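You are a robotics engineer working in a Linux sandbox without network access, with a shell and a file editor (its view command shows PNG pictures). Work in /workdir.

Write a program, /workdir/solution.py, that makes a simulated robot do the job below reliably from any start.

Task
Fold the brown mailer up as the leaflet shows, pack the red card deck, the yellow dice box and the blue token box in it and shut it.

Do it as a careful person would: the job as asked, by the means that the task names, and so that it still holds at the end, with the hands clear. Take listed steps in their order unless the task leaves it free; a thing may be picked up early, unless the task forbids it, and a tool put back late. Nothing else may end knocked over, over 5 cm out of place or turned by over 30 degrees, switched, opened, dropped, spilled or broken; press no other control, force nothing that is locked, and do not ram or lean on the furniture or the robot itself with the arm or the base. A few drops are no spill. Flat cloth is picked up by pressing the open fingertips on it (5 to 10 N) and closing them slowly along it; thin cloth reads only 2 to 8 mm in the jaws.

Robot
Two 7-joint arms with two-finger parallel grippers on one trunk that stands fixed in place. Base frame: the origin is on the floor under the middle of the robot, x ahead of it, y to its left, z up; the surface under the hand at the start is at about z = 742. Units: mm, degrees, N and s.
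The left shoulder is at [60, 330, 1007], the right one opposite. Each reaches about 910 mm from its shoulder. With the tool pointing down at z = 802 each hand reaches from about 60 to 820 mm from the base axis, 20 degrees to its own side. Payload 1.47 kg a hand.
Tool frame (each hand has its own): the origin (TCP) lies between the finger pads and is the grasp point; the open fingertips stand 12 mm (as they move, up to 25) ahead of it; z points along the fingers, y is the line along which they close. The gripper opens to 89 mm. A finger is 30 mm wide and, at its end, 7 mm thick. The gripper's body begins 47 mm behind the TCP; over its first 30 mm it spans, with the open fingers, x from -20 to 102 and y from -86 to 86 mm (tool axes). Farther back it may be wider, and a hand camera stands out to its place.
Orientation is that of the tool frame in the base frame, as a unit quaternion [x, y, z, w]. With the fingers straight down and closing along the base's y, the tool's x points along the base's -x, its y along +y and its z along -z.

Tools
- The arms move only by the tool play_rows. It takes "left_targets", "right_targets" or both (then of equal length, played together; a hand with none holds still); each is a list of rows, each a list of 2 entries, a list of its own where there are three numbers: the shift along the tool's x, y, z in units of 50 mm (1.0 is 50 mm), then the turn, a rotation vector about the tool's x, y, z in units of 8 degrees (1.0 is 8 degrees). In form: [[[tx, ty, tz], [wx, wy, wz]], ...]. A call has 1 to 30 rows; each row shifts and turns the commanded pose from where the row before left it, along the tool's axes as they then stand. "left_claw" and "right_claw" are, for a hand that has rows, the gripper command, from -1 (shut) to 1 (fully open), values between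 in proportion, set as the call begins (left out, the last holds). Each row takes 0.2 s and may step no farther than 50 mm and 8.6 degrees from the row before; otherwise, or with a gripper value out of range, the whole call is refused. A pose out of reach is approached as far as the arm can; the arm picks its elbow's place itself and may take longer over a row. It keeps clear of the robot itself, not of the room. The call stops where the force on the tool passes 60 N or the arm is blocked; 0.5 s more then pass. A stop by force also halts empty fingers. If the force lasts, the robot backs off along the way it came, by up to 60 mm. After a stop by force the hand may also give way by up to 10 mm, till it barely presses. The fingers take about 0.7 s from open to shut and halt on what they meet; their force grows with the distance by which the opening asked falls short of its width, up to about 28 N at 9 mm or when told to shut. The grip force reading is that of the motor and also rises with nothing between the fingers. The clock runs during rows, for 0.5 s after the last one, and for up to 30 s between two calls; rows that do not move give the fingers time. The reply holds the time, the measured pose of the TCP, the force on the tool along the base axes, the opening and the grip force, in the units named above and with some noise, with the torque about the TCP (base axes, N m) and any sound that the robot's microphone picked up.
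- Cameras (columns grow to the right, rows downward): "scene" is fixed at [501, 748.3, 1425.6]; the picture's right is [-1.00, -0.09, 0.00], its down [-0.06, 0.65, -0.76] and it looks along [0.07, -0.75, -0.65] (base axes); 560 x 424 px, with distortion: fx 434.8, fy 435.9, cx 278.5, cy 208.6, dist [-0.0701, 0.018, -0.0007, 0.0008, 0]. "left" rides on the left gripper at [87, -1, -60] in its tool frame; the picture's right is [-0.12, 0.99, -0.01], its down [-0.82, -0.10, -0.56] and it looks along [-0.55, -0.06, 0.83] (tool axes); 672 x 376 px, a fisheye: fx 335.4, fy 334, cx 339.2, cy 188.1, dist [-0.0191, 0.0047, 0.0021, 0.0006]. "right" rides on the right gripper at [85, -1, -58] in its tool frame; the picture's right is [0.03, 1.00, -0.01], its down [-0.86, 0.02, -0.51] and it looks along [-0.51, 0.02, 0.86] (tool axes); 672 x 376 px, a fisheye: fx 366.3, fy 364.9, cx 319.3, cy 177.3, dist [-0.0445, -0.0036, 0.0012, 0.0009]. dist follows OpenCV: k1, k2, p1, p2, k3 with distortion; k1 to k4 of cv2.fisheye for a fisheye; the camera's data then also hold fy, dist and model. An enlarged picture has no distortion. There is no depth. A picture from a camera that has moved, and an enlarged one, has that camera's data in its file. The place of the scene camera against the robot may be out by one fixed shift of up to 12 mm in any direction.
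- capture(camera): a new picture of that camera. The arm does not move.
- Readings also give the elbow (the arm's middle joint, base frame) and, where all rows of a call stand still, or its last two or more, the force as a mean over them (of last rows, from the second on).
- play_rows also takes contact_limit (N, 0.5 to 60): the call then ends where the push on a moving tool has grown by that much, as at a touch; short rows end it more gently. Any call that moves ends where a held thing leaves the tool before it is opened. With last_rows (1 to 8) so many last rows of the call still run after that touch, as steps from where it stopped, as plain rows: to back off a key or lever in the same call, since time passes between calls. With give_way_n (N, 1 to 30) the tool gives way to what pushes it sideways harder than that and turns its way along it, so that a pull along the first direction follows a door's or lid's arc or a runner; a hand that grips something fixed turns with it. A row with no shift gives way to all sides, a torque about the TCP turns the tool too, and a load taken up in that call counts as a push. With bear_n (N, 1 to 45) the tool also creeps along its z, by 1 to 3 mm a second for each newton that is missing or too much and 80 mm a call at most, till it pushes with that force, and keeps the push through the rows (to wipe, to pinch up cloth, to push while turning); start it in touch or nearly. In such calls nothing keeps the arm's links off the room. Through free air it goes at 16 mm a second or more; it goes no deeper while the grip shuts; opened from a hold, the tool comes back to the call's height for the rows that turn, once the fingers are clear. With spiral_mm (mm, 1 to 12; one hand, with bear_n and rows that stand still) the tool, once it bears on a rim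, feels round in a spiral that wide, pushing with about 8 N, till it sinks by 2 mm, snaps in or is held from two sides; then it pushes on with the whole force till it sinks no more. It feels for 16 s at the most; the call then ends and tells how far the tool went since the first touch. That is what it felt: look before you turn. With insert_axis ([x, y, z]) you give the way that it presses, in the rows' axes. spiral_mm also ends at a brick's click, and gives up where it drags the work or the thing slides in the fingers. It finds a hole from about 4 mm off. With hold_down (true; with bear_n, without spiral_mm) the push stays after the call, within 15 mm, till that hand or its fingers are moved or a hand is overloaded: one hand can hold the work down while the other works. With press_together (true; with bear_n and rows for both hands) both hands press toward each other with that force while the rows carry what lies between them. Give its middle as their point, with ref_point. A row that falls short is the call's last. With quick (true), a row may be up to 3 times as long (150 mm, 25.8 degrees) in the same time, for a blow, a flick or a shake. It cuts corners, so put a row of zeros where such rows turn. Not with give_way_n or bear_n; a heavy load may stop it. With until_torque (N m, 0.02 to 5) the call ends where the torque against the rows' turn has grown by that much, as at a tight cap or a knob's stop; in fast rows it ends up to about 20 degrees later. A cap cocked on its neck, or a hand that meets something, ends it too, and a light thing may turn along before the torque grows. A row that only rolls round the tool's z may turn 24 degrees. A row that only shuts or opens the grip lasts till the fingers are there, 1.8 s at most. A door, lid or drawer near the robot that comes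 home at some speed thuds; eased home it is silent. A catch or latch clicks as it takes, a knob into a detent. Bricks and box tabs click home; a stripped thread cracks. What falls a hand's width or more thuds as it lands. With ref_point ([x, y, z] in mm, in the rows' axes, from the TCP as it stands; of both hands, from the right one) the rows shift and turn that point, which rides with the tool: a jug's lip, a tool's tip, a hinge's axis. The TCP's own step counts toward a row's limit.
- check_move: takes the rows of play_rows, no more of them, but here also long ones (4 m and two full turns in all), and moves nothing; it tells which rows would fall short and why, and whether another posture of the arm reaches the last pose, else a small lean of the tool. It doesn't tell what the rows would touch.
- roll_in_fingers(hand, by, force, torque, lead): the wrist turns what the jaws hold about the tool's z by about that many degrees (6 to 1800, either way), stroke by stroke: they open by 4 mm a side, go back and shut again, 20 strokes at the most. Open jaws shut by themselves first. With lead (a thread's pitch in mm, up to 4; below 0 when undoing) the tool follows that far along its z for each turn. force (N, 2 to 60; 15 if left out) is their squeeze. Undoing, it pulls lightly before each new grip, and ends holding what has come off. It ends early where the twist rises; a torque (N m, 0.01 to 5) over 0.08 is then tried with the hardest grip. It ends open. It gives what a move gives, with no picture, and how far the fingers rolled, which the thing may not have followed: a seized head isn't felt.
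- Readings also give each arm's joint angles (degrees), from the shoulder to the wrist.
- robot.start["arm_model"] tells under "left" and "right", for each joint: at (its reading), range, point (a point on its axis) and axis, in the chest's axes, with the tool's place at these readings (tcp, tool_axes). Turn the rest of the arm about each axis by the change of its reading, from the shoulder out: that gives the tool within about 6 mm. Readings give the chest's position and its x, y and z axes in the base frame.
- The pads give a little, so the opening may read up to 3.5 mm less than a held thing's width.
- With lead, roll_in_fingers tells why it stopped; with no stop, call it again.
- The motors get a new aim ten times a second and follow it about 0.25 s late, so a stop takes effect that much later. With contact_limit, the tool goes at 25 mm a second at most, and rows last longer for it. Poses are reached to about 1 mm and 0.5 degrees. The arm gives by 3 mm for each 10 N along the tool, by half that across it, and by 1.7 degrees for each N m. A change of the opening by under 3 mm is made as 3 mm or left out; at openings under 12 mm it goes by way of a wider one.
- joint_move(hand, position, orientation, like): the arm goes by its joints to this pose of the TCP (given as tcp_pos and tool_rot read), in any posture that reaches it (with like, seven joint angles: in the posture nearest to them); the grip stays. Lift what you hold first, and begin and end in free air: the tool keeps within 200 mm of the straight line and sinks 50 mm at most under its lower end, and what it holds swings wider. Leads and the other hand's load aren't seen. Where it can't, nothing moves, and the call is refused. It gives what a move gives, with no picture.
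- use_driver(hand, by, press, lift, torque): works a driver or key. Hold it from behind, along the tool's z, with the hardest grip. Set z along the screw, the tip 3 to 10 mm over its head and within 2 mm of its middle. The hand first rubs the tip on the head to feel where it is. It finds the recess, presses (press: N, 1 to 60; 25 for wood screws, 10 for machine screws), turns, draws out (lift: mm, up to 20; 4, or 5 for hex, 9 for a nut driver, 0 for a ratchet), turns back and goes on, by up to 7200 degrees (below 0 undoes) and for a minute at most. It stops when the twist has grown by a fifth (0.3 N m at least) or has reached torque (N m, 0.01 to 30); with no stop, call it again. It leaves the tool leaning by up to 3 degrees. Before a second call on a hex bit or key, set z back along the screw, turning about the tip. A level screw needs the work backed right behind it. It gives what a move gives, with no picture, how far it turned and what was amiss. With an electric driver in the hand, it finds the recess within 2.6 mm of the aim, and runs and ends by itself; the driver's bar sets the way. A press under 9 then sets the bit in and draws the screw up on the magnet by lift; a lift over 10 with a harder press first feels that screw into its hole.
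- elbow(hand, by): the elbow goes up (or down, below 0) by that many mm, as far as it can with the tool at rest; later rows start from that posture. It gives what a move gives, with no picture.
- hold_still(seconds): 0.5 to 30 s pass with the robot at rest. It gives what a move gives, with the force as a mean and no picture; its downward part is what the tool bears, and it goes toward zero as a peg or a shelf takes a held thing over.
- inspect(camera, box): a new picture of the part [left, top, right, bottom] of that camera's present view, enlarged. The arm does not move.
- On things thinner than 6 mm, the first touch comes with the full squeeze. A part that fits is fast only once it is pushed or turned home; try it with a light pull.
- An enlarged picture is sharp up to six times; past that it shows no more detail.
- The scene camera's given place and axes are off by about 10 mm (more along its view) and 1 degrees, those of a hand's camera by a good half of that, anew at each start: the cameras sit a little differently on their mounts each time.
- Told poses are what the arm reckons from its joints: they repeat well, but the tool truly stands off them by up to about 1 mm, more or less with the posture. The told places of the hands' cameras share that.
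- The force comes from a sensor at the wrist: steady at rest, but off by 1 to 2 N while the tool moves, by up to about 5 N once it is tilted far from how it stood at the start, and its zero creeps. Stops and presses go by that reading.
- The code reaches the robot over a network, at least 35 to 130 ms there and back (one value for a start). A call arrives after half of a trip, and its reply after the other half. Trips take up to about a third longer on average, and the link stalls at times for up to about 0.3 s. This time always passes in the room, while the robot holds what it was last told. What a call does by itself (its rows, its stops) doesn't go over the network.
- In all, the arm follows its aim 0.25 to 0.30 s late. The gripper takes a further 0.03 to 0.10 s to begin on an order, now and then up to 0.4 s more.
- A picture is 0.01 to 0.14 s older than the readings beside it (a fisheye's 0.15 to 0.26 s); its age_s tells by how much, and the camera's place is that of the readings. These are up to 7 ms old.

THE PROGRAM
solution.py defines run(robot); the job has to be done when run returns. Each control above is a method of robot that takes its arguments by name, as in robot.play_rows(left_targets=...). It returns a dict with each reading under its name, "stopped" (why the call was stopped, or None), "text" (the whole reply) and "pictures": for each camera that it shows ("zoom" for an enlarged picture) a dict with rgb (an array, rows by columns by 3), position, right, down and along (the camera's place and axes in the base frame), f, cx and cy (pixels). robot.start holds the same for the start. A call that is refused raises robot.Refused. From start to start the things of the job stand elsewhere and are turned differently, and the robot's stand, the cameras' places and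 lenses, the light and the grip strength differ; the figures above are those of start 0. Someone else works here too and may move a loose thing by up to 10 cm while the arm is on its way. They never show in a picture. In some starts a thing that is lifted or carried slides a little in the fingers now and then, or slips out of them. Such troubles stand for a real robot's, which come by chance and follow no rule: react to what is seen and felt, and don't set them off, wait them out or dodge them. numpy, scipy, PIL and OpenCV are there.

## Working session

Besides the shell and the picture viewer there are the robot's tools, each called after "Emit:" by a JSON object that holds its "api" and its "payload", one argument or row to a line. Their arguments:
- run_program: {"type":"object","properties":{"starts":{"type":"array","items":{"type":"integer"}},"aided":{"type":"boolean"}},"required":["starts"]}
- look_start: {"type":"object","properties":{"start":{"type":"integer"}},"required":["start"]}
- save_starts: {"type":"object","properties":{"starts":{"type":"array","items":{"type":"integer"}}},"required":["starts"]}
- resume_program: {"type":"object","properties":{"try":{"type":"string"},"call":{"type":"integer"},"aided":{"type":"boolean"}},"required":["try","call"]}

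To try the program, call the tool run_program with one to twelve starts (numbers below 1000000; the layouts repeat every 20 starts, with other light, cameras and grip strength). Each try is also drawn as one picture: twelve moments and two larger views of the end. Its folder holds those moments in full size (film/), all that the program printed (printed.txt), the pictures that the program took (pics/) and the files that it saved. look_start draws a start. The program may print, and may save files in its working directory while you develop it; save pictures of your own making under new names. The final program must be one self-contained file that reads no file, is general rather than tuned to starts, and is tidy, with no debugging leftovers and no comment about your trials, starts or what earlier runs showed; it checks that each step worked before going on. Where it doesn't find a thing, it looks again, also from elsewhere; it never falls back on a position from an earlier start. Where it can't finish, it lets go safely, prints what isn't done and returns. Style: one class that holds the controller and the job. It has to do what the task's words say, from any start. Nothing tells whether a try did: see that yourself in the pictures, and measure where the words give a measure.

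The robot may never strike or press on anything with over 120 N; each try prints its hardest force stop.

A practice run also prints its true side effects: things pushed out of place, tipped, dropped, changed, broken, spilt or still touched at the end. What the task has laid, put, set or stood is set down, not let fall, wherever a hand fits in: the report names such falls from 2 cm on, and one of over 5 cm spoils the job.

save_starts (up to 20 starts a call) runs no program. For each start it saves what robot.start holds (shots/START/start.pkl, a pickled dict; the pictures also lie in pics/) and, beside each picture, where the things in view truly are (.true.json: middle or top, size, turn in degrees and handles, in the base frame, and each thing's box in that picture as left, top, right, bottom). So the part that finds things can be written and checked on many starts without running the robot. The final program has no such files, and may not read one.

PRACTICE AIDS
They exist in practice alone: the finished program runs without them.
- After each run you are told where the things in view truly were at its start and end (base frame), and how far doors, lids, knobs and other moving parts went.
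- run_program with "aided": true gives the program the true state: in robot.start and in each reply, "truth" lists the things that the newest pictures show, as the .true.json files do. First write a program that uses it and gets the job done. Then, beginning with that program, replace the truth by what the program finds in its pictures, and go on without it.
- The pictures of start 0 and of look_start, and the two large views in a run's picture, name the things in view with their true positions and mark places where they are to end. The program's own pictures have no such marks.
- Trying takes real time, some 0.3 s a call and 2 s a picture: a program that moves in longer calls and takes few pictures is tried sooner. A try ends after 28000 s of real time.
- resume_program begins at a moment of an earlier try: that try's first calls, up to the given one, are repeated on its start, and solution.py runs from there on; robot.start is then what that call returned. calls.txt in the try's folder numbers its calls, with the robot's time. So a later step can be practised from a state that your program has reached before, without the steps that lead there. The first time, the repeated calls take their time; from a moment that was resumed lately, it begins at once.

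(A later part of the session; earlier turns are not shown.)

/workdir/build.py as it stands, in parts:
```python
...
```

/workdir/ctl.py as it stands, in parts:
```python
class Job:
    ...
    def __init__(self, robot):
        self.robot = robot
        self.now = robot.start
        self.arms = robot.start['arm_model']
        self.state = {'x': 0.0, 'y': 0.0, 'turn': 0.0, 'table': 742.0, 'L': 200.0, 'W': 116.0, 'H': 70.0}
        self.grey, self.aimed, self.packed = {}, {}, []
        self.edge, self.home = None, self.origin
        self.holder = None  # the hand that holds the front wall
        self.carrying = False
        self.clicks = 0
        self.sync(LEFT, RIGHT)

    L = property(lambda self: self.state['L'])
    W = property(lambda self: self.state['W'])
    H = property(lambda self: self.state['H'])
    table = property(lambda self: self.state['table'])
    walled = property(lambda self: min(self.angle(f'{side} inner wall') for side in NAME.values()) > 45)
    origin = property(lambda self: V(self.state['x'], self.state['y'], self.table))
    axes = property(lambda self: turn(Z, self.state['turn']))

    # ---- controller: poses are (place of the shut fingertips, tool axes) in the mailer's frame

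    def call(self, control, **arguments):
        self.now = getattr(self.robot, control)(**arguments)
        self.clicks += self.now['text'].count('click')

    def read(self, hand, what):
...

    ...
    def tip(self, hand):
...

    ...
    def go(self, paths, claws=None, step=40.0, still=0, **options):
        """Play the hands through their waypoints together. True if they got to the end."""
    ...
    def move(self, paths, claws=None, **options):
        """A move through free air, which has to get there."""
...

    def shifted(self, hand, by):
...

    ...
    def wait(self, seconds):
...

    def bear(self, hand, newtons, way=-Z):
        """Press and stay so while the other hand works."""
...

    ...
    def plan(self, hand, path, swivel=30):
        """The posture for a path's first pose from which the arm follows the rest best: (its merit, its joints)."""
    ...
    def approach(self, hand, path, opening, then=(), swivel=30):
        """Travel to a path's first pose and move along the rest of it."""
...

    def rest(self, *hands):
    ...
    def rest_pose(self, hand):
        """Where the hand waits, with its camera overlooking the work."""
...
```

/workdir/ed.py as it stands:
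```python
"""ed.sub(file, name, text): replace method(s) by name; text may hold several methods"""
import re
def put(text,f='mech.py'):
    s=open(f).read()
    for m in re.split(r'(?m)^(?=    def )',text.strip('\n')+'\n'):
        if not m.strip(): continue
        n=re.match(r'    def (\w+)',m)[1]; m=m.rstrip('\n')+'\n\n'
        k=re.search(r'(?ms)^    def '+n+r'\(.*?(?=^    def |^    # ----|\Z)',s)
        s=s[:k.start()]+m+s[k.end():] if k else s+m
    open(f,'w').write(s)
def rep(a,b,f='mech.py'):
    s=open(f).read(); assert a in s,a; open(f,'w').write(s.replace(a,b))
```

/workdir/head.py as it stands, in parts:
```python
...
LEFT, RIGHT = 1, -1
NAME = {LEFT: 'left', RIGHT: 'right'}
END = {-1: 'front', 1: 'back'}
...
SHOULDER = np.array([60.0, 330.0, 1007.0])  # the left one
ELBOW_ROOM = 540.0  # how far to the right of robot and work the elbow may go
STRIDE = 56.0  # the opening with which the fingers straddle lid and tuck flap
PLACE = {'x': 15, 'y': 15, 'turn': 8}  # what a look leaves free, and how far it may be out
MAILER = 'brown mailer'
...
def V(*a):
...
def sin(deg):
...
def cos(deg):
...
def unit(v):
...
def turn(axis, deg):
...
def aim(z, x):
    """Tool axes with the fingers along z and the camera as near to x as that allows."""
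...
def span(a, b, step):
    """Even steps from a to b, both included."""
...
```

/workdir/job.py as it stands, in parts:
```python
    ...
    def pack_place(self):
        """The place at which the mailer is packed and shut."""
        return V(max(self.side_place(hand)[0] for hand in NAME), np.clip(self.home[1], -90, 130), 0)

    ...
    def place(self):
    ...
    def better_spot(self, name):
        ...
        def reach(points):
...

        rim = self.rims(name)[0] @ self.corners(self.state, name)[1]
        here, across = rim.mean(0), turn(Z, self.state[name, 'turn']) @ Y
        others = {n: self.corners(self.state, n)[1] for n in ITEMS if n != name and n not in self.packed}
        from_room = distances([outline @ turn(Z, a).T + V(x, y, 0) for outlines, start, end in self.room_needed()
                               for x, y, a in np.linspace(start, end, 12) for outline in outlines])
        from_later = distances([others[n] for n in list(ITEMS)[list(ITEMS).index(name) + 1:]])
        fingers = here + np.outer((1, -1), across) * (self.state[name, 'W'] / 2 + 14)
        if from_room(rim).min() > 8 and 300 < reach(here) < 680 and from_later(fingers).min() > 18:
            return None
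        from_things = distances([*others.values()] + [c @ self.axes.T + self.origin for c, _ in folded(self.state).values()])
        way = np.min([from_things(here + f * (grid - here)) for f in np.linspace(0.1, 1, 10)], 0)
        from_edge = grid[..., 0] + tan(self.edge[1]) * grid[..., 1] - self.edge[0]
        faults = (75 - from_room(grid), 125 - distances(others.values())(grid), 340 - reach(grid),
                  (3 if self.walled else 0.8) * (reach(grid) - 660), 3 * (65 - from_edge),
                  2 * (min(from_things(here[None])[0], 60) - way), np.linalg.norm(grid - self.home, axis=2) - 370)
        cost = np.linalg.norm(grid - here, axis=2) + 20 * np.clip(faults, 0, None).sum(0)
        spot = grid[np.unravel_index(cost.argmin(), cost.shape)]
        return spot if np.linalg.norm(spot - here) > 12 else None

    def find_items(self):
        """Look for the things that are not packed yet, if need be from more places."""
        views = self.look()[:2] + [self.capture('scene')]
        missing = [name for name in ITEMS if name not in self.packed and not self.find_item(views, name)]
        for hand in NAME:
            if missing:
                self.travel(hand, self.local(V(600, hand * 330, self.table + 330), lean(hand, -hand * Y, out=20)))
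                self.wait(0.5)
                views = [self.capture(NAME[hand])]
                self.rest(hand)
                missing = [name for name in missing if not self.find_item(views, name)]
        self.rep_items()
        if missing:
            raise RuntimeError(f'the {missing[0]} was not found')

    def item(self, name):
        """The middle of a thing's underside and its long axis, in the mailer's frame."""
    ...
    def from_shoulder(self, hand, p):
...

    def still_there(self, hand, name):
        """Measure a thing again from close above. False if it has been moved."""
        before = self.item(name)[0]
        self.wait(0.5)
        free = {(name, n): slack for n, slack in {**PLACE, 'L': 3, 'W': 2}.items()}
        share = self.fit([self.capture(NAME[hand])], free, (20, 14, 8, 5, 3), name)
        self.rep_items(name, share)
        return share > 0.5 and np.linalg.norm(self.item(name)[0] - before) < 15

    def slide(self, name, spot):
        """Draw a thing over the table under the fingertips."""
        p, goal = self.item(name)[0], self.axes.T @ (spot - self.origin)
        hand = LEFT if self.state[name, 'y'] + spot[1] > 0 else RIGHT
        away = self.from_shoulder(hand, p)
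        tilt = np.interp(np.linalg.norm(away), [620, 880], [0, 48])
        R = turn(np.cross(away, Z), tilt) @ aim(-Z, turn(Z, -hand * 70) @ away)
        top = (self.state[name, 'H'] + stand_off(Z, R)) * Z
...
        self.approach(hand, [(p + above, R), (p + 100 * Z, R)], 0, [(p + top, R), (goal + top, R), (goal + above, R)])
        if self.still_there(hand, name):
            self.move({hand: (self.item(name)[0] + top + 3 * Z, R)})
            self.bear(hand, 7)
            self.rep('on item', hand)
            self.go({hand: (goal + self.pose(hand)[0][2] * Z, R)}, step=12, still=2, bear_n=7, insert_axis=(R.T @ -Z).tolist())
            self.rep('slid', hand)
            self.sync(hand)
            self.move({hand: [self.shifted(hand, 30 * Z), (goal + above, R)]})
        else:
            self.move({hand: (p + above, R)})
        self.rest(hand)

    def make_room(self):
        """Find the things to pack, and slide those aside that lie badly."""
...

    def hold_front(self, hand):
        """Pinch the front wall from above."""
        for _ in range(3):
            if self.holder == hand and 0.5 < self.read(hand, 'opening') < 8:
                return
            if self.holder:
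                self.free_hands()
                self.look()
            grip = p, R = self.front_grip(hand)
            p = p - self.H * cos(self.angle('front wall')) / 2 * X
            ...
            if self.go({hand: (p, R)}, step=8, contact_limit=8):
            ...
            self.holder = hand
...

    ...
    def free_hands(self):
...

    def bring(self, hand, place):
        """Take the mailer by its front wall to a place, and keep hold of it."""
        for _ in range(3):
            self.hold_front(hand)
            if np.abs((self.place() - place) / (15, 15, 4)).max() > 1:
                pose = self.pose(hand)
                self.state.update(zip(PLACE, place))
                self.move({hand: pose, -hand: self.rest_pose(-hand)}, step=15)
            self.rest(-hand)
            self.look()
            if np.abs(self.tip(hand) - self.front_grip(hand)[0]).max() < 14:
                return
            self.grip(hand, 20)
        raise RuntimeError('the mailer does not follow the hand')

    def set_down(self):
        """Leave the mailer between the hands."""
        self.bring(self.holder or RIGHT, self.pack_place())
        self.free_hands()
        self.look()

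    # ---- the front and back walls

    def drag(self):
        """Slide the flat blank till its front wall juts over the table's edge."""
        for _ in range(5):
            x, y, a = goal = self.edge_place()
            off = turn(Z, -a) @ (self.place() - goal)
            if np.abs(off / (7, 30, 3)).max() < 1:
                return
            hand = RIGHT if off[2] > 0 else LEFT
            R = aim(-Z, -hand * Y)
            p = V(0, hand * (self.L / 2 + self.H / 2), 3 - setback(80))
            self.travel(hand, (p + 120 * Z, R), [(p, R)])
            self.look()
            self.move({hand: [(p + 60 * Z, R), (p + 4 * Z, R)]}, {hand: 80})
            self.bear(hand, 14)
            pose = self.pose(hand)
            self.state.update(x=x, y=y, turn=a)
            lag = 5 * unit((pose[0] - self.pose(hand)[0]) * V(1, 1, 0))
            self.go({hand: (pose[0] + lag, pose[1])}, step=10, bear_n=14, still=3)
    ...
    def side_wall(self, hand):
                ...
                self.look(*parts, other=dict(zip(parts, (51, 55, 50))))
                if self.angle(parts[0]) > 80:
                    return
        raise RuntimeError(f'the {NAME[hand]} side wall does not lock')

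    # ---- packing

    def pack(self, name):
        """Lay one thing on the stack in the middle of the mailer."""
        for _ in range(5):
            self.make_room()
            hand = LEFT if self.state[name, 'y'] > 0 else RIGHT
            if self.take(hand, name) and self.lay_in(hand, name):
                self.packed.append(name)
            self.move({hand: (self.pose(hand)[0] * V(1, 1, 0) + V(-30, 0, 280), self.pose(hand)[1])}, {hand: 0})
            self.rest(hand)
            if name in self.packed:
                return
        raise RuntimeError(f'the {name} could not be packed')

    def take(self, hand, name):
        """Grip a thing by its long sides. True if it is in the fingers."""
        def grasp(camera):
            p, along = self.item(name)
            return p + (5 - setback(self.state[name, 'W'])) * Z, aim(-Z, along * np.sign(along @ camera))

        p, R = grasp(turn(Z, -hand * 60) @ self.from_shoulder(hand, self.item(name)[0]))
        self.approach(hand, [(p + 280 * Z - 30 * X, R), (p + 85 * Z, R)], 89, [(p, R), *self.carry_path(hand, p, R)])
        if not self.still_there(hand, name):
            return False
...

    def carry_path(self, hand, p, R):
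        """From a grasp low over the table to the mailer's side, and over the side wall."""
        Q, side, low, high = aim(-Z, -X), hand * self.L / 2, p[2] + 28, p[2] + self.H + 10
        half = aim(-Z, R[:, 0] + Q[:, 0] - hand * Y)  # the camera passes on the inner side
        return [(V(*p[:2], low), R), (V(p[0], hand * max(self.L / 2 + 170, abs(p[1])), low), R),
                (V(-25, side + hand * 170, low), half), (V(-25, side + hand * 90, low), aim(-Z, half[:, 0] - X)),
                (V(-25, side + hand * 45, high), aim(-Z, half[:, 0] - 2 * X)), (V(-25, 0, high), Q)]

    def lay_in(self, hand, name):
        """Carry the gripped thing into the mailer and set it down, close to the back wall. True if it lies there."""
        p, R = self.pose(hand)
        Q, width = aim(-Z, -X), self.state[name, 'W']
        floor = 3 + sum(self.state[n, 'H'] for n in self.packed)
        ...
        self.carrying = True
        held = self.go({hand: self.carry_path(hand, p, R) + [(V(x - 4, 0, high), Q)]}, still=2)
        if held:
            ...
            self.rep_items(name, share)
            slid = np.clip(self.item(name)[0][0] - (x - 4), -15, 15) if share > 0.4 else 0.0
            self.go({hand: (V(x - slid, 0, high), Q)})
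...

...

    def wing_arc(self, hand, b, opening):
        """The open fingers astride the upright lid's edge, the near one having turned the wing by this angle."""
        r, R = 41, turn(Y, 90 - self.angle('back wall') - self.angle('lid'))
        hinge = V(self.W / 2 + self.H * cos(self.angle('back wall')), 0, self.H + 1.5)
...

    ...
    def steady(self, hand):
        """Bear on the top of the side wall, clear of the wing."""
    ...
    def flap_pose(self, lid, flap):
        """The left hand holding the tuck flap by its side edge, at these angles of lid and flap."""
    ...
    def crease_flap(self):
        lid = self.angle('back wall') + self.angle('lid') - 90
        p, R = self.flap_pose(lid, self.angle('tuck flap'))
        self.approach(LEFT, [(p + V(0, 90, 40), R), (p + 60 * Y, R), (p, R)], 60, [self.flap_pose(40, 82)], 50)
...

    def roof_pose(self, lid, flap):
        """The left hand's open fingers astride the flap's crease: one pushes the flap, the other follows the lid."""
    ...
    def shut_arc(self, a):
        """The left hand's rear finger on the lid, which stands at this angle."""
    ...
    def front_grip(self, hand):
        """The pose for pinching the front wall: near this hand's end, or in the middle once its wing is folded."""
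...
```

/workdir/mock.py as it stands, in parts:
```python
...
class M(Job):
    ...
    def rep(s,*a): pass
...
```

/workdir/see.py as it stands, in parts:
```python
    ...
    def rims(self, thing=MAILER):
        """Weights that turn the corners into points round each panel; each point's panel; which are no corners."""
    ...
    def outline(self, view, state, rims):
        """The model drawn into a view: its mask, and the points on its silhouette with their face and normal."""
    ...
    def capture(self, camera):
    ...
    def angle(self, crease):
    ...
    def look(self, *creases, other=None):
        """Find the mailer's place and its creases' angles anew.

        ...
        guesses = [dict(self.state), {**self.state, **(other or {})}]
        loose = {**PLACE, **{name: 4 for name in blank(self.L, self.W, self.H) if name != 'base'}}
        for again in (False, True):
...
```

View /workdir/runs/046_start13/film.png

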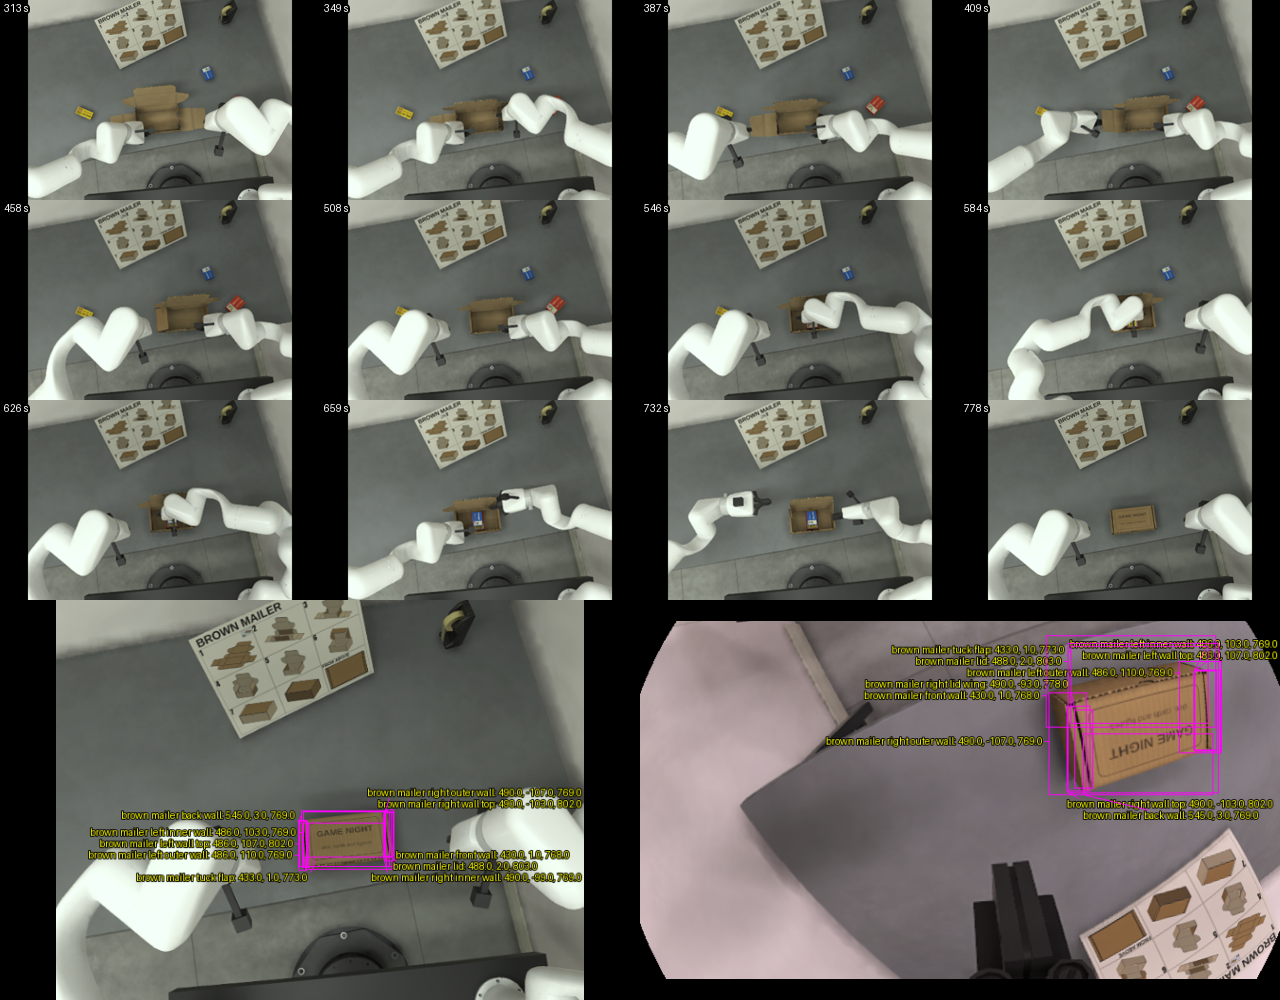

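```bash
cd /workdir
python3 - <<'E'
from ed import put,rep
J='job.py'
rep("self.grey, self.aimed, self.packed = {}, {}, []","self.grey, self.aimed, self.packed = {}, {}, []\n        self.locked = ['base']  # the panels that cannot move any more",'ctl.py')
rep("        self.clicks = 0\n","",'ctl.py')
rep("        self.clicks += self.now['text'].count('click')\n","",'ctl.py')
rep("min(self.angle(f'{side} inner wall') for side in NAME.values()) > 45","all(f'{side} inner wall' in self.locked for side in NAME.values())",'ctl.py')
rep("if name != 'base'}}","if name not in self.locked}}",'see.py')
rep('''                if self.angle(parts[0]) > 80:
                    return
''','''                if self.angle(parts[0]) > 80:
                    self.locked += parts + [f'{NAME[hand]} {end} ear' for end in END.values()]
                    self.state.update(dict.fromkeys(self.locked[1:], 90))
                    return
''',J)
rep('''        views = self.look()[:2] + [self.capture('scene')]
''','''        views = self.look()[:2] + [self.capture('scene')]
        for view in views:  # the mailer may hide them
            view['free'] *= 1 - self.outline(view, self.state, self.rims())[0] * view[MAILER]
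''',J)
put('''
    def bring(self, hand, place):
        """Take the mailer by its front wall to a place, and keep hold of it."""
        for _ in range(4):
            if np.abs(self.tip(hand) - self.front_grip(hand)[0]).max() > 14 or not self.holds(hand):
                self.hold_front(hand)
            elif np.abs((self.place() - place) / (15, 15, 4)).max() < 1:
                return
            pose = self.pose(hand)
            self.state.update(zip(PLACE, place))
            self.move({hand: pose, -hand: self.rest_pose(-hand)}, step=15)
            self.look()
        raise RuntimeError('the mailer does not follow the hand')

    def hold_front(self, hand):
        """Pinch the front wall from above."""
        for _ in range(3):
            if self.holder:
                self.free_hands()
                self.look()
            grip = p, R = self.front_grip(hand)
            p = p - self.H * cos(self.angle('front wall')) / 2 * X
            self.approach(hand, [(p - 90 * R[:, 2] - 35 * X, R), (p - 50 * R[:, 2], R), (p - 30 * R[:, 2], R)], 40, [grip])
            if self.go({hand: (p, R)}, step=8, contact_limit=8):
                self.go({hand: grip}, {hand: 0}, still=3)
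            self.holder = hand
            self.rep('pinched', hand)
            if self.holds(hand):
                return
        raise RuntimeError('the front wall could not be taken hold of')

    def tuck(self):
        """Bend the flap under, lead it in behind the front wall and press the lid home."""
        apex = 2 * np.degrees(np.arcsin((self.H - 6) / 2 / (self.W - 4.5)))
        entry = V(90 - apex, 90 + apex / 2)  # lid and flap as the flap's edge just passes the front wall
        start = V(self.lid(), self.angle('tuck flap') + 5)
        led = [entry + by for by in ((-20, -4), (-14, 5), (-8, 12), (-3, 12), (2, 11), (8, 7)) if entry[0] + by[0] > start[0]]
        path = [self.roof_pose(*angles) for angles in [*span(start, led[0], 10), *led[1:]]] if led else []
        path += [self.shut_arc(a) for a in span(max(start[0], entry[0] + 13), 87, 3)]
        p, R = path[0]
        self.approach(LEFT, [(p + 35 * R[:, 0] + 70 * Y, R), (p + 35 * R[:, 0], R)], STRIDE, path[::4], 50)
        self.go({LEFT: path}, still=2, step=6)
        self.rep('87', LEFT, RIGHT)
        self.bear(LEFT, 15)
        self.wait(4)
        self.rep('pressed', LEFT, RIGHT)
        self.state.update({'lid': 88, 'tuck flap': 90, 'left lid wing': 90, 'right lid wing': 90})
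        self.move({LEFT: self.shifted(LEFT, 110 * Z), RIGHT: self.shifted(RIGHT, V(0, -30, 90))}, step=20)
        self.grip(LEFT, 0)
        self.rest(LEFT, RIGHT)
        self.look('lid', 'tuck flap', other={'lid': 48, 'tuck flap': 62})

    def shut(self):
        self.set_down()
        for _ in range(3):
            self.steady(RIGHT)
            if self.angle('tuck flap') < 35:
                self.crease_flap()
            self.tuck()
            if self.lid() > 85:
                return
        raise RuntimeError('the lid does not stay shut')
''',J)
rep('''    def hold_front(''','''    def holds(self, hand):
        return self.holder == hand and 1 < self.read(hand, 'opening') < 8

    def hold_front(''',J)
rep('''    def wing_arc(''','''    def lid(self):
        """How far the lid leans forward from upright."""
        return self.angle('back wall') + self.angle('lid') - 90

    def wing_arc(''',J)
rep("turn(Y, 90 - self.angle('back wall') - self.angle('lid'))","turn(Y, -self.lid())",J)
rep('''        lid = self.angle('back wall') + self.angle('lid') - 90
        p, R = self.flap_pose(lid, self''','''        p, R = self.flap_pose(self.lid(), self''',J)
rep("aim(-Z, along * np.sign(along @ camera))","aim(-Z, along * np.sign(along @ camera)) @ turn(Y, -PITCH)",J)
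put('''
    def carry_path(self, hand, p, R):
        """From a grasp low over the table to the mailer's side, and over the side wall."""
        side, low, high = hand * self.L / 2, p[2] + 28, p[2] + self.H + 10
        half = unit(R[:, 0] - X - hand * Y)  # the camera passes on the inner side
        way = ((*p[:2], low, R[:, 0]), (p[0], hand * max(self.L / 2 + 170, abs(p[1])), low, R[:, 0]),
               (-25, side + hand * 170, low, half), (-25, side + hand * 90, low, half - X),
               (-25, side + hand * 45, high, half - 2 * X), (-20, 0, high, -X))
        return [(V(x, y, z), aim(-Z, camera) @ turn(Y, -PITCH)) for x, y, z, camera in way]
''',J)
rep('''        Q, width = aim(-Z, -X), self''','''        Q, width = aim(-Z, -X) @ turn(Y, -PITCH), self''',J)
rep("STRIDE = 56.0","PITCH = 7.0  # how far the hand leans away from the upright lid while it packs\nSTRIDE = 56.0",'head.py')
import re
s=open('ctl.py').read(); s=re.sub(r'(?ms)^    def elbow\(.*?(?=^    def )','',s); open('ctl.py','w').write(s)
exec(open('head.py').read()); print(aim(-Z,-X)@turn(Y,-7)@Z)
E
OMP_NUM_THREADS=1 python3 mock.py "range(20)" 99 | grep -v "^[34]"; ls runs/046_start13/pics/*.png | sed -n '18,48p' | xargs -n1 basename | tr '\n' ' '
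```

```text
[ 0.12186934  0.         -0.99254615]
177 slide.move Lcard -45 tuck flap r50 n=1 [7]
183 slide.move arms -5  n=1 [17]
207 pin.move Rsing -2 [-73.   7.  96. 140.  27.  37. -96.] n=1 [9]
250 bring.move Lsing -1 [ -61.   -3.   99.   97.    3.   83. -129.] n=1 [3]
513 roll.move Lsing -5 [ -56.   -0.   83.  127.    0.   53. -153.] n=3 [14, 7, 4]
513 roll.move Rsing -3 [ -56.   -2.   83.  127.    2.   53. -155.] n=1 [15]
542 pack.move Lcard -54 right back ear r50 n=3 [7, 15, 3]
542 pack.move Lerr -471  n=3 [7, 15, 3]
542 pack.move Llim -6 J4 n=3 [3, 7, 15]
542 pack.move Ltab -106  n=3 [7, 15, 3]
543 pack.rest Lcard -61 tuck flap r42 n=3 [15, 7, 3]
555 take.approach Lerr -60  n=4 [3, 7, 15, 6]
555 take.approach Llim -6 J4 n=3 [3, 7, 15]
555 take.approach Lsing -4 [ 19.  51.   5.  32.  -4. 103.   2.] n=3 [6, 7, 15]
555 take.approach Rerr -18  n=4 [12, 13, 0, 11]
555 take.approach Rsing -12 [  7.  57.   1.  23.  -0. 107.   9.] n=4 [11, 13, 12, 0]
560 take.move Lcard -46 tuck flap r44 n=1 [7]
560 take.move Lerr -117  n=3 [3, 7, 15]
560 take.move Llim -6 J4 n=3 [3, 7, 15]
560 take.move Ltab -81  n=3 [3, 7, 15]
561 take.go Lerr -141  n=3 [3, 15, 7]
561 take.go Llim -6 J4 n=3 [3, 7, 15]
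561 take.go Ltab -129  n=3 [3, 7, 15]
587 lay_in.go Lerr -545  n=3 [7, 15, 3]
587 lay_in.go Llim -6 J2 n=3 [3, 7, 15]
587 lay_in.go Ltab -189  n=3 [15, 7, 3]
594 lay_in.go Lerr -459  n=3 [7, 15, 3]
594 lay_in.go Llim -6 J4 n=3 [3, 7, 15]
594 lay_in.go Ltab -127  n=3 [3, 15, 7]
595 lay_in.go Lerr -457  n=3 [7, 15, 3]
595 lay_in.go Llim -6 J4 n=3 [3, 7, 15]
595 lay_in.go Ltab -169  n=3 [3, 15, 7]
600 lay_in.move Lcard -53 front wall r50 n=3 [3, 7, 15]
600 lay_in.move Lerr -468  n=3 [7, 15, 3]
600 lay_in.move Llim -6 J4 n=3 [3, 7, 15]
600 lay_in.move Ltab -146  n=3 [15, 3, 7]
657 crease_flap.approach Ldis -19  n=1 [7]
695 tuck.go Llim -6 J7 n=3 [15, 6, 19]
390_right.png 391_zoom.png 392_scene.png 395_left.png 399_right.png 404_right.png 409_right.png 418_left.png 419_right.png 420_zoom.png 421_scene.png 424_left.png 428_right.png 433_left.png 438_left.png 447_left.png 448_right.png 449_zoom.png 450_scene.png 453_left.png 457_right.png 462_right.png 467_right.png 481_left.png 482_right.png 483_zoom.png 497_left.png 498_right.png 499_zoom.png 504_left.png 505_right.png 
```

```bash
cd /workdir && python3 - <<'E'
from ed import put,rep
J='job.py'
rep("PITCH = 7.0","PITCH = 5.0",'head.py')
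rep("300 < reach(here) < 680","300 < reach(here) < 665",J)
rep("(reach(grid) - 660)","(reach(grid) - 645)",J)
rep("np.clip(self.home[1], -90, 130)","np.clip(self.home[1], -70, 110)",J)
put('''
    def pack(self, name):
        """Lay one thing on the stack in the middle of the mailer."""
        for _ in range(5):
            self.make_room()
            hand = LEFT if self.state[name, 'y'] > 0 else RIGHT
            if self.take(hand, name) and self.lay_in(hand, name):
                self.packed.append(name)
            p, R = self.pose(hand)
            self.move({hand: (self.above(hand, p), R)}, {hand: 0})
            self.rest(hand)
            if name in self.packed:
                return
        raise RuntimeError(f'the {name} could not be packed')
''',J)
rep('''    def still_there(''','''    def above(self, hand, p):
        """A place over a point from which the hand travels clear of the upright lid."""
        away = self.from_shoulder(hand, p)
        return V(*p[:2], 290 if self.walled else 150) - unit(away) * np.interp(np.linalg.norm(away), [500, 700], [0, 80])

    def still_there(''',J)
rep('''        above = (280 if self.walled else 150) * Z - 100 * sin(tilt) * unit(away)
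        self.approach(hand, [(p + above, R), (p + 100 * Z, R)], 0, [(p + top, R), (goal + top, R), (goal + above, R)])
''','''        self.approach(hand, [(self.above(hand, p), R), (p + 100 * Z, R)], 0, [(p + top, R), (goal + top, R)])
''',J)
rep('''            self.move({hand: [self.shifted(hand, 30 * Z), (goal + above, R)]})
        else:
            self.move({hand: (p + above, R)})
''','''        self.move({hand: [self.shifted(hand, 30 * Z), (self.above(hand, self.pose(hand)[0]), R)]})
''',J)
rep('''        p, R = grasp(turn(Z, -hand * 60) @ self.from_shoulder(hand, self.item(name)[0]))
        self.approach(hand, [(p + 280 * Z - 30 * X, R), (p + 85 * Z, R)], 89, [(p, R), *self.carry_path(hand, p, R)])
''','''        def path(p, R):
            return [(self.above(hand, p), R), (p + 85 * Z, R), (p, R), *self.carry_path(hand, p, R)]

        away = self.from_shoulder(hand, self.item(name)[0])
        p, R = max((grasp(turn(Z, -hand * a) @ away) for a in (45, 80)), key=lambda pose: self.plan(hand, path(*pose))[0])
        self.approach(hand, path(p, R)[:2], 89, path(p, R)[2:])
''',J)
E
OMP_NUM_THREADS=1 python3 mock.py "range(20)" 99 v| grep -v "^[34][0-9][0-9] " | grep -v "^[0-9]* [0-9]*$"; cd runs/046_start13/pics; python3 /workdir/mont.py /workdir/v/m.png 2 0.8 404_right.png 409_right.png 438_left.png 467_right.png
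```

```text
0 738 red[476. 301.]>[620. 350.]@front and blu[ 754. -122.]>[ 730. -255.]@front and blu[ 730. -255.]>[ 720. -235.]@front and blu[ 720. -235.]>[ 700. -200.]@front and
3 716 blu[826.  52.]>[670. 195.]@front and yel[ 468. -482.]>[ 450. -515.]@front and red[ 626. -414.]>[ 645. -470.]@front and
4 673 red[ 473. -225.]>[ 530. -245.]@front and
6 752 yel[788.  15.]>[685. 100.]@front and red[ 525. -533.]>[ 500. -565.]@front and blu[ 556. -422.]>[ 650. -515.]@front and yel[685. 100.]>[ 700. -280.]@red card
7 738 yel[624. 408.]>[625. 440.]@front and blu[774. -74.]>[ 750. -140.]@front and blu[ 750. -140.]>[ 700. -100.]@front and blu[ 700. -100.]>[685. 175.]@red card
8 680 red[682. 248.]>[700. 275.]@front and
9 674 yel[ 515. -329.]>[ 515. -410.]@front and
11 692 yel[ 849. -301.]>[ 760. -285.]@front and yel[ 760. -285.]>[ 515. -375.]@front and
12 684 red[ 728. -399.]>[ 515. -410.]@front and
13 688 blu[ 725. -213.]>[ 695. -220.]@front and red[ 532. -316.]>[ 530. -355.]@front and
15 724 blu[766. 222.]>[690. 195.]@front and red[ 657. -430.]>[ 675. -450.]@front and yel[ 475. -411.]>[ 370. -470.]@front and
16 698 yel[ 532. -520.]>[ 625. -470.]@front and red[664. 124.]>[685. 170.]@front and
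17 755 yel[832.  37.]>[790. -55.]@front and yel[790. -55.]>[675.  30.]@front and blu[ 657. -134.]>[ 670. -140.]@front and red[739. 499.]>[690. 480.]@front and yel[675.  30.]>[550. 585.]@front and
18 672 yel[ 573. -216.]>[ 550. -260.]@front and
19 733 yel[637. 132.]>[660.  85.]@front and red[ 524. -528.]>[ 515. -570.]@front and yel[660.  85.]>[ 700. -275.]@red card
181 slide.move Lcard -44 tuck flap r45 n=1 [7]
181 slide.move Rcard -45 tuck flap r48 n=2 [6, 19]
209 pin.move Rsing -2 [-73.   7.  96. 140.  27.  37. -96.] n=1 [9]
515 roll.move Lsing -5 [ -56.   -0.   83.  127.    0.   53. -153.] n=3 [14, 7, 4]
515 roll.move Rsing -3 [ -56.   -2.   83.  127.    2.   53. -155.] n=1 [15]
664 crease_flap.approach Ldis -19  n=1 [7]
702 tuck.go Llim -5 J7 n=2 [15, 6]
```

View /workdir/v/m.png

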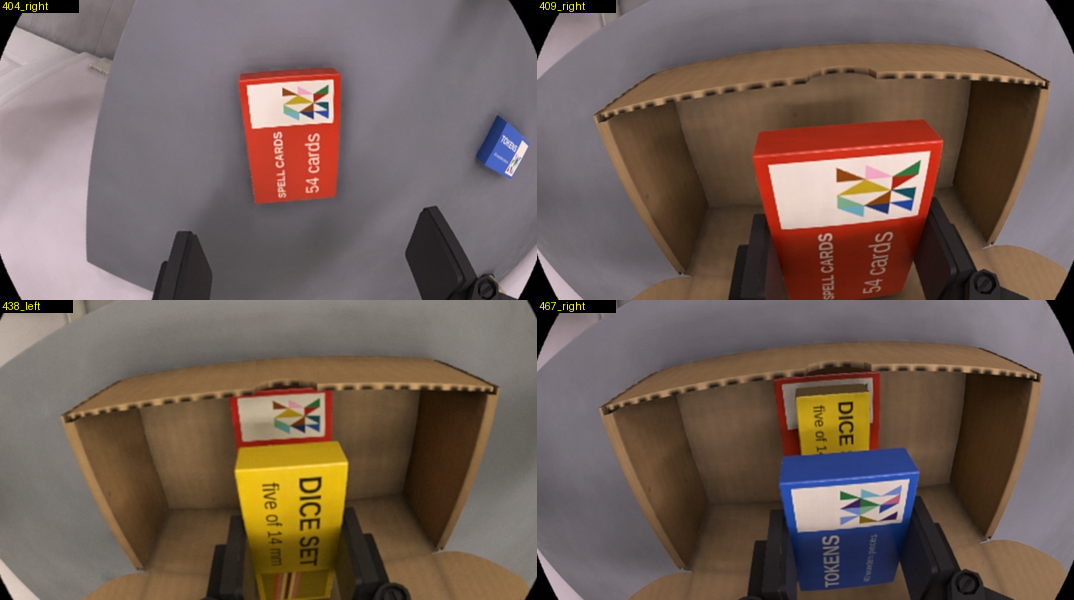

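```bash
cd /workdir && python3 - <<'E'
from ed import put,rep
J='job.py'
rep("PITCH = 5.0  # how far the hand leans away from the upright lid while it packs\n","",'head.py')
rep("300 < reach(here) < 665","300 < reach(here) < 688",J)
rep("(reach(grid) - 645)","(reach(grid) - 660)",J)
rep('''            return np.hypot(points[..., 0] - SHOULDER[0], np.abs(points[..., 1]) - SHOULDER[1])
''','''            side = np.sign(here[1] if self.walled else points[..., 1])  # no arm crosses behind the upright lid
            return np.hypot(points[..., 0] - SHOULDER[0], side * points[..., 1] - SHOULDER[1])
''',J)
rep('''aim(-Z, along * np.sign(along @ camera)) @ turn(Y, -PITCH)''','''aim(-Z, along * np.sign(along @ camera)) @ turn(Y, -pitch)''',J)
rep('''        p, R = max((grasp(''','''        pitch = np.interp(np.linalg.norm(away), [640, 690], [6, 0])  # keeps the wrist off the upright lid
        p, R = max((grasp(''',J)
rep('''        return [(V(x, y, z), aim(-Z, camera) @ turn(Y, -PITCH)) for x, y, z, camera in way]''','''        return [(V(x, y, z), aim(-Z, camera) @ aim(-Z, R[:, 0]).T @ R) for x, y, z, camera in way]''',J)
rep('''        Q, width = aim(-Z, -X) @ turn(Y, -PITCH), self''','''        path = self.carry_path(hand, p, R)
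        Q, width = path[-1][1], self''',J)
rep("self.carry_path(hand, p, R) + [(V(x - 4","path + [(V(x - 4",J)
rep("if share > 0.4 else 0.0","if share > 0.1 else 0.0",J)
E
OMP_NUM_THREADS=1 python3 mock.py "range(20)" 99 v| grep -v "^[34][0-9][0-9] " | grep -v "^[0-9]* [0-9]*$"; python3 build.py
```

```text
0 704 red[476. 301.]>[620. 350.]@front and blu[ 754. -122.]>[ 730. -255.]@front and
3 716 blu[826.  52.]>[670. 195.]@front and yel[ 468. -482.]>[ 450. -515.]@front and red[ 626. -414.]>[ 645. -470.]@front and
4 673 red[ 473. -225.]>[ 530. -245.]@front and
6 725 yel[788.  15.]>[685. 100.]@front and red[ 525. -533.]>[ 500. -565.]@front and blu[ 556. -422.]>[ 650. -515.]@front and
7 716 yel[624. 408.]>[625. 440.]@front and blu[774. -74.]>[ 750. -140.]@front and blu[ 750. -140.]>[ 700. -100.]@front and
8 680 red[682. 248.]>[705. 260.]@front and
9 674 yel[ 515. -329.]>[ 515. -410.]@front and
11 690 yel[ 849. -301.]>[ 760. -285.]@front and yel[ 760. -285.]>[ 720. -245.]@front and
13 671 red[ 532. -316.]>[ 530. -355.]@front and
15 724 blu[766. 222.]>[705. 190.]@front and red[ 657. -430.]>[ 675. -450.]@front and yel[ 475. -411.]>[ 370. -470.]@front and
16 698 yel[ 532. -520.]>[ 625. -470.]@front and red[664. 124.]>[695. 150.]@front and
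17 755 yel[832.  37.]>[790. -55.]@front and yel[790. -55.]>[675.  30.]@front and blu[ 657. -134.]>[ 670. -140.]@front and red[739. 499.]>[700. 490.]@front and yel[675.  30.]>[555. 585.]@front and
18 672 yel[ 573. -216.]>[ 550. -260.]@front and
19 709 yel[637. 132.]>[670.  80.]@front and red[ 524. -528.]>[ 515. -570.]@front and
210 pin.move Rsing -2 [-73.   7.  96. 140.  27.  37. -96.] n=1 [9]
516 roll.move Lsing -5 [ -56.   -0.   83.  127.    0.   53. -153.] n=3 [14, 7, 4]
516 roll.move Rsing -3 [ -56.   -2.   83.  127.    2.   53. -155.] n=1 [15]
667 crease_flap.approach Ldis -19  n=1 [7]
705 tuck.go Llim -5 J7 n=2 [15, 6]
built 1422
```

Emit:
{"api": "run_program", "payload": {
  "starts": [1,3,17],
  "aided": true
}}

```text
start 1: the program ran to its end; ended at 229 s after 161 calls; force stops 0; side effects: none; picture: runs/047_start1/film.png
truly, at the start (base frame, mm): brown mailer middle [529.0, -87.0, 732.0], turned -93.0 degrees; red card deck middle [639.0, 283.0, 739.0], turned 34.0 degrees; brown mailer inside top [533.0, -88.0, 733.0], turned -93.0 degrees; yellow dice box middle [715.0, -290.0, 738.0], turned -2.0 degrees; blue token box middle [616.0, -442.0, 738.0], turned -3.0 degrees; brown mailer left front ear middle [446.0, 36.0, 732.0], turned to -0.0 degrees (shut 90.0, open 0.0); brown mailer right inner wall middle [517.0, -300.0, 732.0], turned to 0.0 degrees (shut 90.0, open 0.0); brown mailer front wall middle [439.0, -82.0, 732.0], turned to -0.0 degrees (shut 90.0, open 0.0); brown mailer left outer wall middle [536.0, 46.0, 732.0], turned to -0.0 degrees (shut 90.0, open 0.0); brown mailer left wall top middle [539.0, 86.0, 732.0], turned to 0.0 degrees (shut 90.0, open 0.0); brown mailer right wall top middle [519.0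, -261.0, 732.0], turned to 0.0 degrees (shut 90.0, open 0.0); brown mailer left inner wall middle [541.0, 125.0, 732.0], turned to 0.0 degrees (shut 90.0, open 0.0); brown mailer right front ear middle [433.0, -200.0, 732.0], turned to -0.0 degrees (shut 90.0, open 0.0); brown mailer right outer wall middle [521.0, -221.0, 732.0], turned to -0.0 degrees (shut 90.0, open 0.0); brown mailer left back ear middle [625.0, 26.0, 732.0], turned to 0.0 degrees (shut 90.0, open 0.0); brown mailer right back ear middle [612.0, -210.0, 732.0], turned to 0.0 degrees (shut 90.0, open 0.0)
truly, at the end (base frame, mm): brown mailer middle [408.0, -132.0, 752.0], turned -18.0 degrees; red card deck middle [639.0, 283.0, 739.0], turned 34.0 degrees; brown mailer inside top [409.0, -128.0, 752.0], turned -18.0 degrees; yellow dice box middle [715.0, -290.0, 738.0], turned -2.0 degrees; blue token box middle [616.0, -442.0, 738.0], turned -3.0 degrees; brown mailer right front ear middle [498.0, -214.0, 812.0], turned to -43.3 degrees (shut 90.0, open 0.0); brown mailer front wall middle [397.0, -164.0, 805.0], turned to 95.2 degrees (shut 90.0, open 0.0); brown mailer left lid wing middle [356.0, 70.0, 732.0], turned to 1.0 degrees (shut 90.0, open 0.0); brown mailer lid middle [463.0, 35.0, 732.0], turned to -0.1 degrees (shut 90.0, open 0.0); brown mailer tuck flap middle [490.0, 116.0, 733.0], turned to 1.1 degrees (shut 90.0, open 0.0); brown mailer left front ear middle [286.0, -143.0, 811.0], turned to -43.1 degrees (shut 90.0, open 0.0); brown mailer left back ear middle [323.0, -14.0, 732.0], turned to -0.0 degrees (shut 90.0, open 0.0); brown mailer back wall middle [435.0, -50.0, 732.0], turned to 22.2 degrees (shut 90.0, open 0.0); brown mailer right outer wall middle [535.0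, -174.0, 753.0], turned to 0.3 degrees (shut 90.0, open 0.0); brown mailer right lid wing middle [571.0, -1.0, 733.0], turned to 1.1 degrees (shut 90.0, open 0.0); brown mailer left outer wall middle [281.0, -90.0, 751.0], turned to -0.5 degrees (shut 90.0, open 0.0)
truly, parts that move: brown mailer left front ear turns from 90 (shut) to 0 (open) degrees: -0 at the start, -78.9 to -0 on the way, -43.1 at the end; brown mailer right inner wall turns from 90 (shut) to 0 (open) degrees: 0 at the start, 0 to 1.7 on the way, 1 at the end; brown mailer front wall turns from 90 (shut) to 0 (open) degrees: -0 at the start, -0 to 161.9 on the way, 95.2 at the end; brown mailer left outer wall turns from 90 (shut) to 0 (open) degrees: -0 at the start, -0.5 to -0 on the way, -0.5 at the end; brown mailer left wall top turns from 90 (shut) to 0 (open) degrees: 0 at the start, -0.2 to 0.2 on the way, -0.2 at the end; brown mailer right wall top turns from 90 (shut) to 0 (open) degrees: 0 at the start, 0 to 2 on the way, 0.9 at the end; brown mailer left inner wall turns from 90 (shut) to 0 (open) degrees: 0 at the start, 0 to 0 on the way, 0 at the end; brown mailer right front ear turns from 90 (shut) to 0 (open) degrees: -0 at the start, -78.9 to -0 on the way, -43.3 at the end
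TROUBLE 1 raising the front and back walls the mailer is not to be seen
cpu 20

start 3: the program ran to its end; ended at 786 s after 493 calls; force stops 0; side effects: none; picture: runs/047_start3/film.png
truly, at the start (base frame, mm): brown mailer middle [553.0, -158.0, 743.0], turned -100.0 degrees; red card deck middle [626.0, -414.0, 749.0], turned 124.0 degrees; brown mailer inside top [557.0, -159.0, 745.0], turned -100.0 degrees; yellow dice box middle [468.0, -482.0, 750.0], turned -12.0 degrees; blue token box middle [826.0, 52.0, 750.0], turned -38.0 degrees; brown mailer right inner wall middle [516.0, -359.0, 743.0], turned to 0.0 degrees (shut 90.0, open 0.0); brown mailer left front ear middle [485.0, -29.0, 743.0], turned to -0.0 degrees (shut 90.0, open 0.0); brown mailer right wall top middle [523.0, -322.0, 743.0], turned to 0.0 degrees (shut 90.0, open 0.0); brown mailer right front ear middle [444.0, -256.0, 743.0], turned to -0.0 degrees (shut 90.0, open 0.0); brown mailer right outer wall middle [530.0, -284.0, 743.0], turned to -0.0 degrees (shut 90.0, open 0.0); brown mailer front wall middle [464.0, -142.0, 743.0], turned to 0.0 degrees (shut 90.0, open 0.0); brown mailer left wall top middle [582.0, 6.0, 743.0], turned to 0.0 degrees (shut 90.0, open 0.0); brown mailer left outer wall middle [576.0, -32.0, 743.0], turned to -0.0 degrees (shut 90.0, open 0.0); brown mailer left inner wall middle [589.0, 43.0, 743.0], turned to 0.0 degrees (shut 90.0, open 0.0); energy drink can middle [411.0, -677.0, 803.0], turned 9.0 degrees; brown mailer right back ear middle [620.0, -288.0, 743.0], turned to 0.0 degrees (shut 90.0, open 0.0)
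truly, at the end (base frame, mm): brown mailer right wall top middle [545.0, -162.0, 813.0], turned to 86.6 degrees (shut 90.0, open 0.0); brown mailer left wall top middle [543.0, 19.0, 813.0], turned to 86.5 degrees (shut 90.0, open 0.0); brown mailer right lid wing middle [546.0, -152.0, 787.0], turned to 94.0 degrees (shut 90.0, open 0.0); brown mailer left lid wing middle [543.0, 9.0, 787.0], turned to 93.6 degrees (shut 90.0, open 0.0); brown mailer right outer wall middle [545.0, -166.0, 778.0], turned to 89.6 degrees (shut 90.0, open 0.0); brown mailer left outer wall middle [543.0, 22.0, 778.0], turned to 89.6 degrees (shut 90.0, open 0.0); brown mailer right inner wall middle [545.0, -159.0, 779.0], turned to 92.8 degrees (shut 90.0, open 0.0); brown mailer left inner wall middle [543.0, 15.0, 779.0], turned to 92.9 degrees (shut 90.0, open 0.0); brown mailer lid middle [544.0, -72.0, 813.0], turned to 88.4 degrees (shut 90.0, open 0.0); brown mailer tuck flap middle [490.0, -73.0, 782.0], turned to 91.3 degrees (shut 90.0, open 0.0); brown mailer front wall middle [488.0, -73.0, 777.0], turned to 89.3 degrees (shut 90.0, open 0.0); brown mailer back wall middle [600.0, -71.0, 778.0], turned to 91.1 degrees (shut 90.0, open 0.0)
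truly, parts that move: brown mailer right inner wall turns from 90 (shut) to 0 (open) degrees: 0 at the start, 0 to 109.4 on the way, 92.8 at the end; brown mailer left front ear turns from 90 (shut) to 0 (open) degrees: -0 at the start, -78.9 to 153 on the way, 89.5 at the end; brown mailer right wall top turns from 90 (shut) to 0 (open) degrees: 0 at the start, -0.2 to 98.4 on the way, 86.6 at the end; brown mailer right front ear turns from 90 (shut) to 0 (open) degrees: -0 at the start, -78.9 to 154.3 on the way, 89.5 at the end; brown mailer right outer wall turns from 90 (shut) to 0 (open) degrees: -0 at the start, -0 to 90.4 on the way, 89.6 at the end; brown mailer front wall turns from 90 (shut) to 0 (open) degrees: 0 at the start, 0 to 161.7 on the way, 89.3 at the end; brown mailer left wall top turns from 90 (shut) to 0 (open) degrees: 0 at the start, 0 to 98.4 on the way, 86.5 at the end; brown mailer left outer wall turns from 90 (shut) to 0 (open) degrees: -0 at the start, -0.4 to 90.4 on the way, 89.6 at the end
cpu 26

start 17: the program ran to its end; ended at 686 s after 452 calls; force stops 0; side effects: order front is still touched; picture: runs/047_start17/film.png
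truly, at the start (base frame, mm): brown mailer middle [566.0, 239.0, 732.0], turned -90.0 degrees; red card deck middle [739.0, 499.0, 739.0], turned 95.0 degrees; brown mailer inside top [570.0, 239.0, 734.0], turned -90.0 degrees; yellow dice box middle [832.0, 37.0, 739.0], turned -87.0 degrees; blue token box middle [657.0, -134.0, 739.0], turned 168.0 degrees; brown mailer left front ear middle [475.0, 364.0, 732.0], turned to -0.0 degrees (shut 90.0, open 0.0); brown mailer right inner wall middle [567.0, 17.0, 732.0], turned to 0.0 degrees (shut 90.0, open 0.0); brown mailer front wall middle [474.0, 239.0, 732.0], turned to -0.0 degrees (shut 90.0, open 0.0); brown mailer right wall top middle [566.0, 57.0, 732.0], turned to 0.0 degrees (shut 90.0, open 0.0); brown mailer right front ear middle [475.0, 113.0, 732.0], turned to -0.0 degrees (shut 90.0, open 0.0); brown mailer right outer wall middle [566.0, 97.0, 732.0], turned to -0.0 degrees (shut 90.0, open 0.0); brown mailer left outer wall middle [566.0, 380.0, 732.0], turned to -0.0 degrees (shut 90.0, open 0.0); brown mailer left wall top middle [565.0, 421.0, 732.0], turned to 0.0 degrees (shut 90.0, open 0.0); brown mailer left inner wall middle [565.0, 461.0, 732.0], turned to 0.0 degrees (shut 90.0, open 0.0); brown mailer right back ear middle [657.0, 113.0, 732.0], turned to 0.0 degrees (shut 90.0, open 0.0); brown mailer left back ear middle [657.0, 365.0, 732.0], turned to 0.0 degrees (shut 90.0, open 0.0)
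truly, at the end (base frame, mm): brown mailer middle [547.0, 198.0, 733.0], turned -88.0 degrees; red card deck middle [700.0, 484.0, 739.0], turned 66.0 degrees; brown mailer inside top [551.0, 198.0, 735.0], turned -88.0 degrees; yellow dice box middle [778.0, -62.0, 739.0], turned -78.0 degrees; blue token box middle [702.0, -197.0, 739.0], turned 169.0 degrees; brown mailer left front ear middle [514.0, 298.0, 771.0], turned to 90.3 degrees (shut 90.0, open 0.0); brown mailer front wall middle [491.0, 197.0, 771.0], turned to 87.8 degrees (shut 90.0, open 0.0); brown mailer left back ear middle [583.0, 302.0, 772.0], turned to 86.8 degrees (shut 90.0, open 0.0); brown mailer left outer wall middle [544.0, 340.0, 734.0], turned to 0.5 degrees (shut 90.0, open 0.0); brown mailer back wall middle [610.0, 200.0, 769.0], turned to 79.7 degrees (shut 90.0, open 0.0); brown mailer left wall top middle [542.0, 380.0, 734.0], turned to 0.1 degrees (shut 90.0, open 0.0); brown mailer right lid wing middle [606.0, 102.0, 863.0], turned to 79.9 degrees (shut 90.0, open 0.0); brown mailer left lid wing middle [626.0, 321.0, 857.0], turned to 0.5 degrees (shut 90.0, open 0.0); brown mailer lid middle [630.0, 201.0, 857.0], turned to -1.4 degrees (shut 90.0, open 0.0); brown mailer right front ear middle [519.0, 97.0, 771.0], turned to 89.8 degrees (shut 90.0, open 0.0); brown mailer right inner wall middle [552.0, 90.0, 813.0], turned to 90.0 degrees (shut 90.0, open 0.0)
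truly, parts that move: brown mailer left front ear turns from 90 (shut) to 0 (open) degrees: -0 at the start, -78.9 to 154.6 on the way, 90.3 at the end; brown mailer right inner wall turns from 90 (shut) to 0 (open) degrees: 0 at the start, -0.2 to 124.9 on the way, 90 at the end; brown mailer front wall turns from 90 (shut) to 0 (open) degrees: -0 at the start, -0 to 162 on the way, 87.8 at the end; brown mailer right wall top turns from 90 (shut) to 0 (open) degrees: 0 at the start, -9.6 to 61.5 on the way, 15.5 at the end; brown mailer right front ear turns from 90 (shut) to 0 (open) degrees: -0 at the start, -78.9 to 154.1 on the way, 89.8 at the end; brown mailer right outer wall turns from 90 (shut) to 0 (open) degrees: -0 at the start, -0.2 to 90.7 on the way, 59.6 at the end; brown mailer left outer wall turns from 90 (shut) to 0 (open) degrees: -0 at the start, -0.6 to 2.5 on the way, 0.5 at the end; brown mailer left wall top turns from 90 (shut) to 0 (open) degrees: 0 at the start, 0 to 0.6 on the way, 0.1 at the end
TROUBLE 4 rolling the right side wall the right side wall does not lock
cpu 32
```

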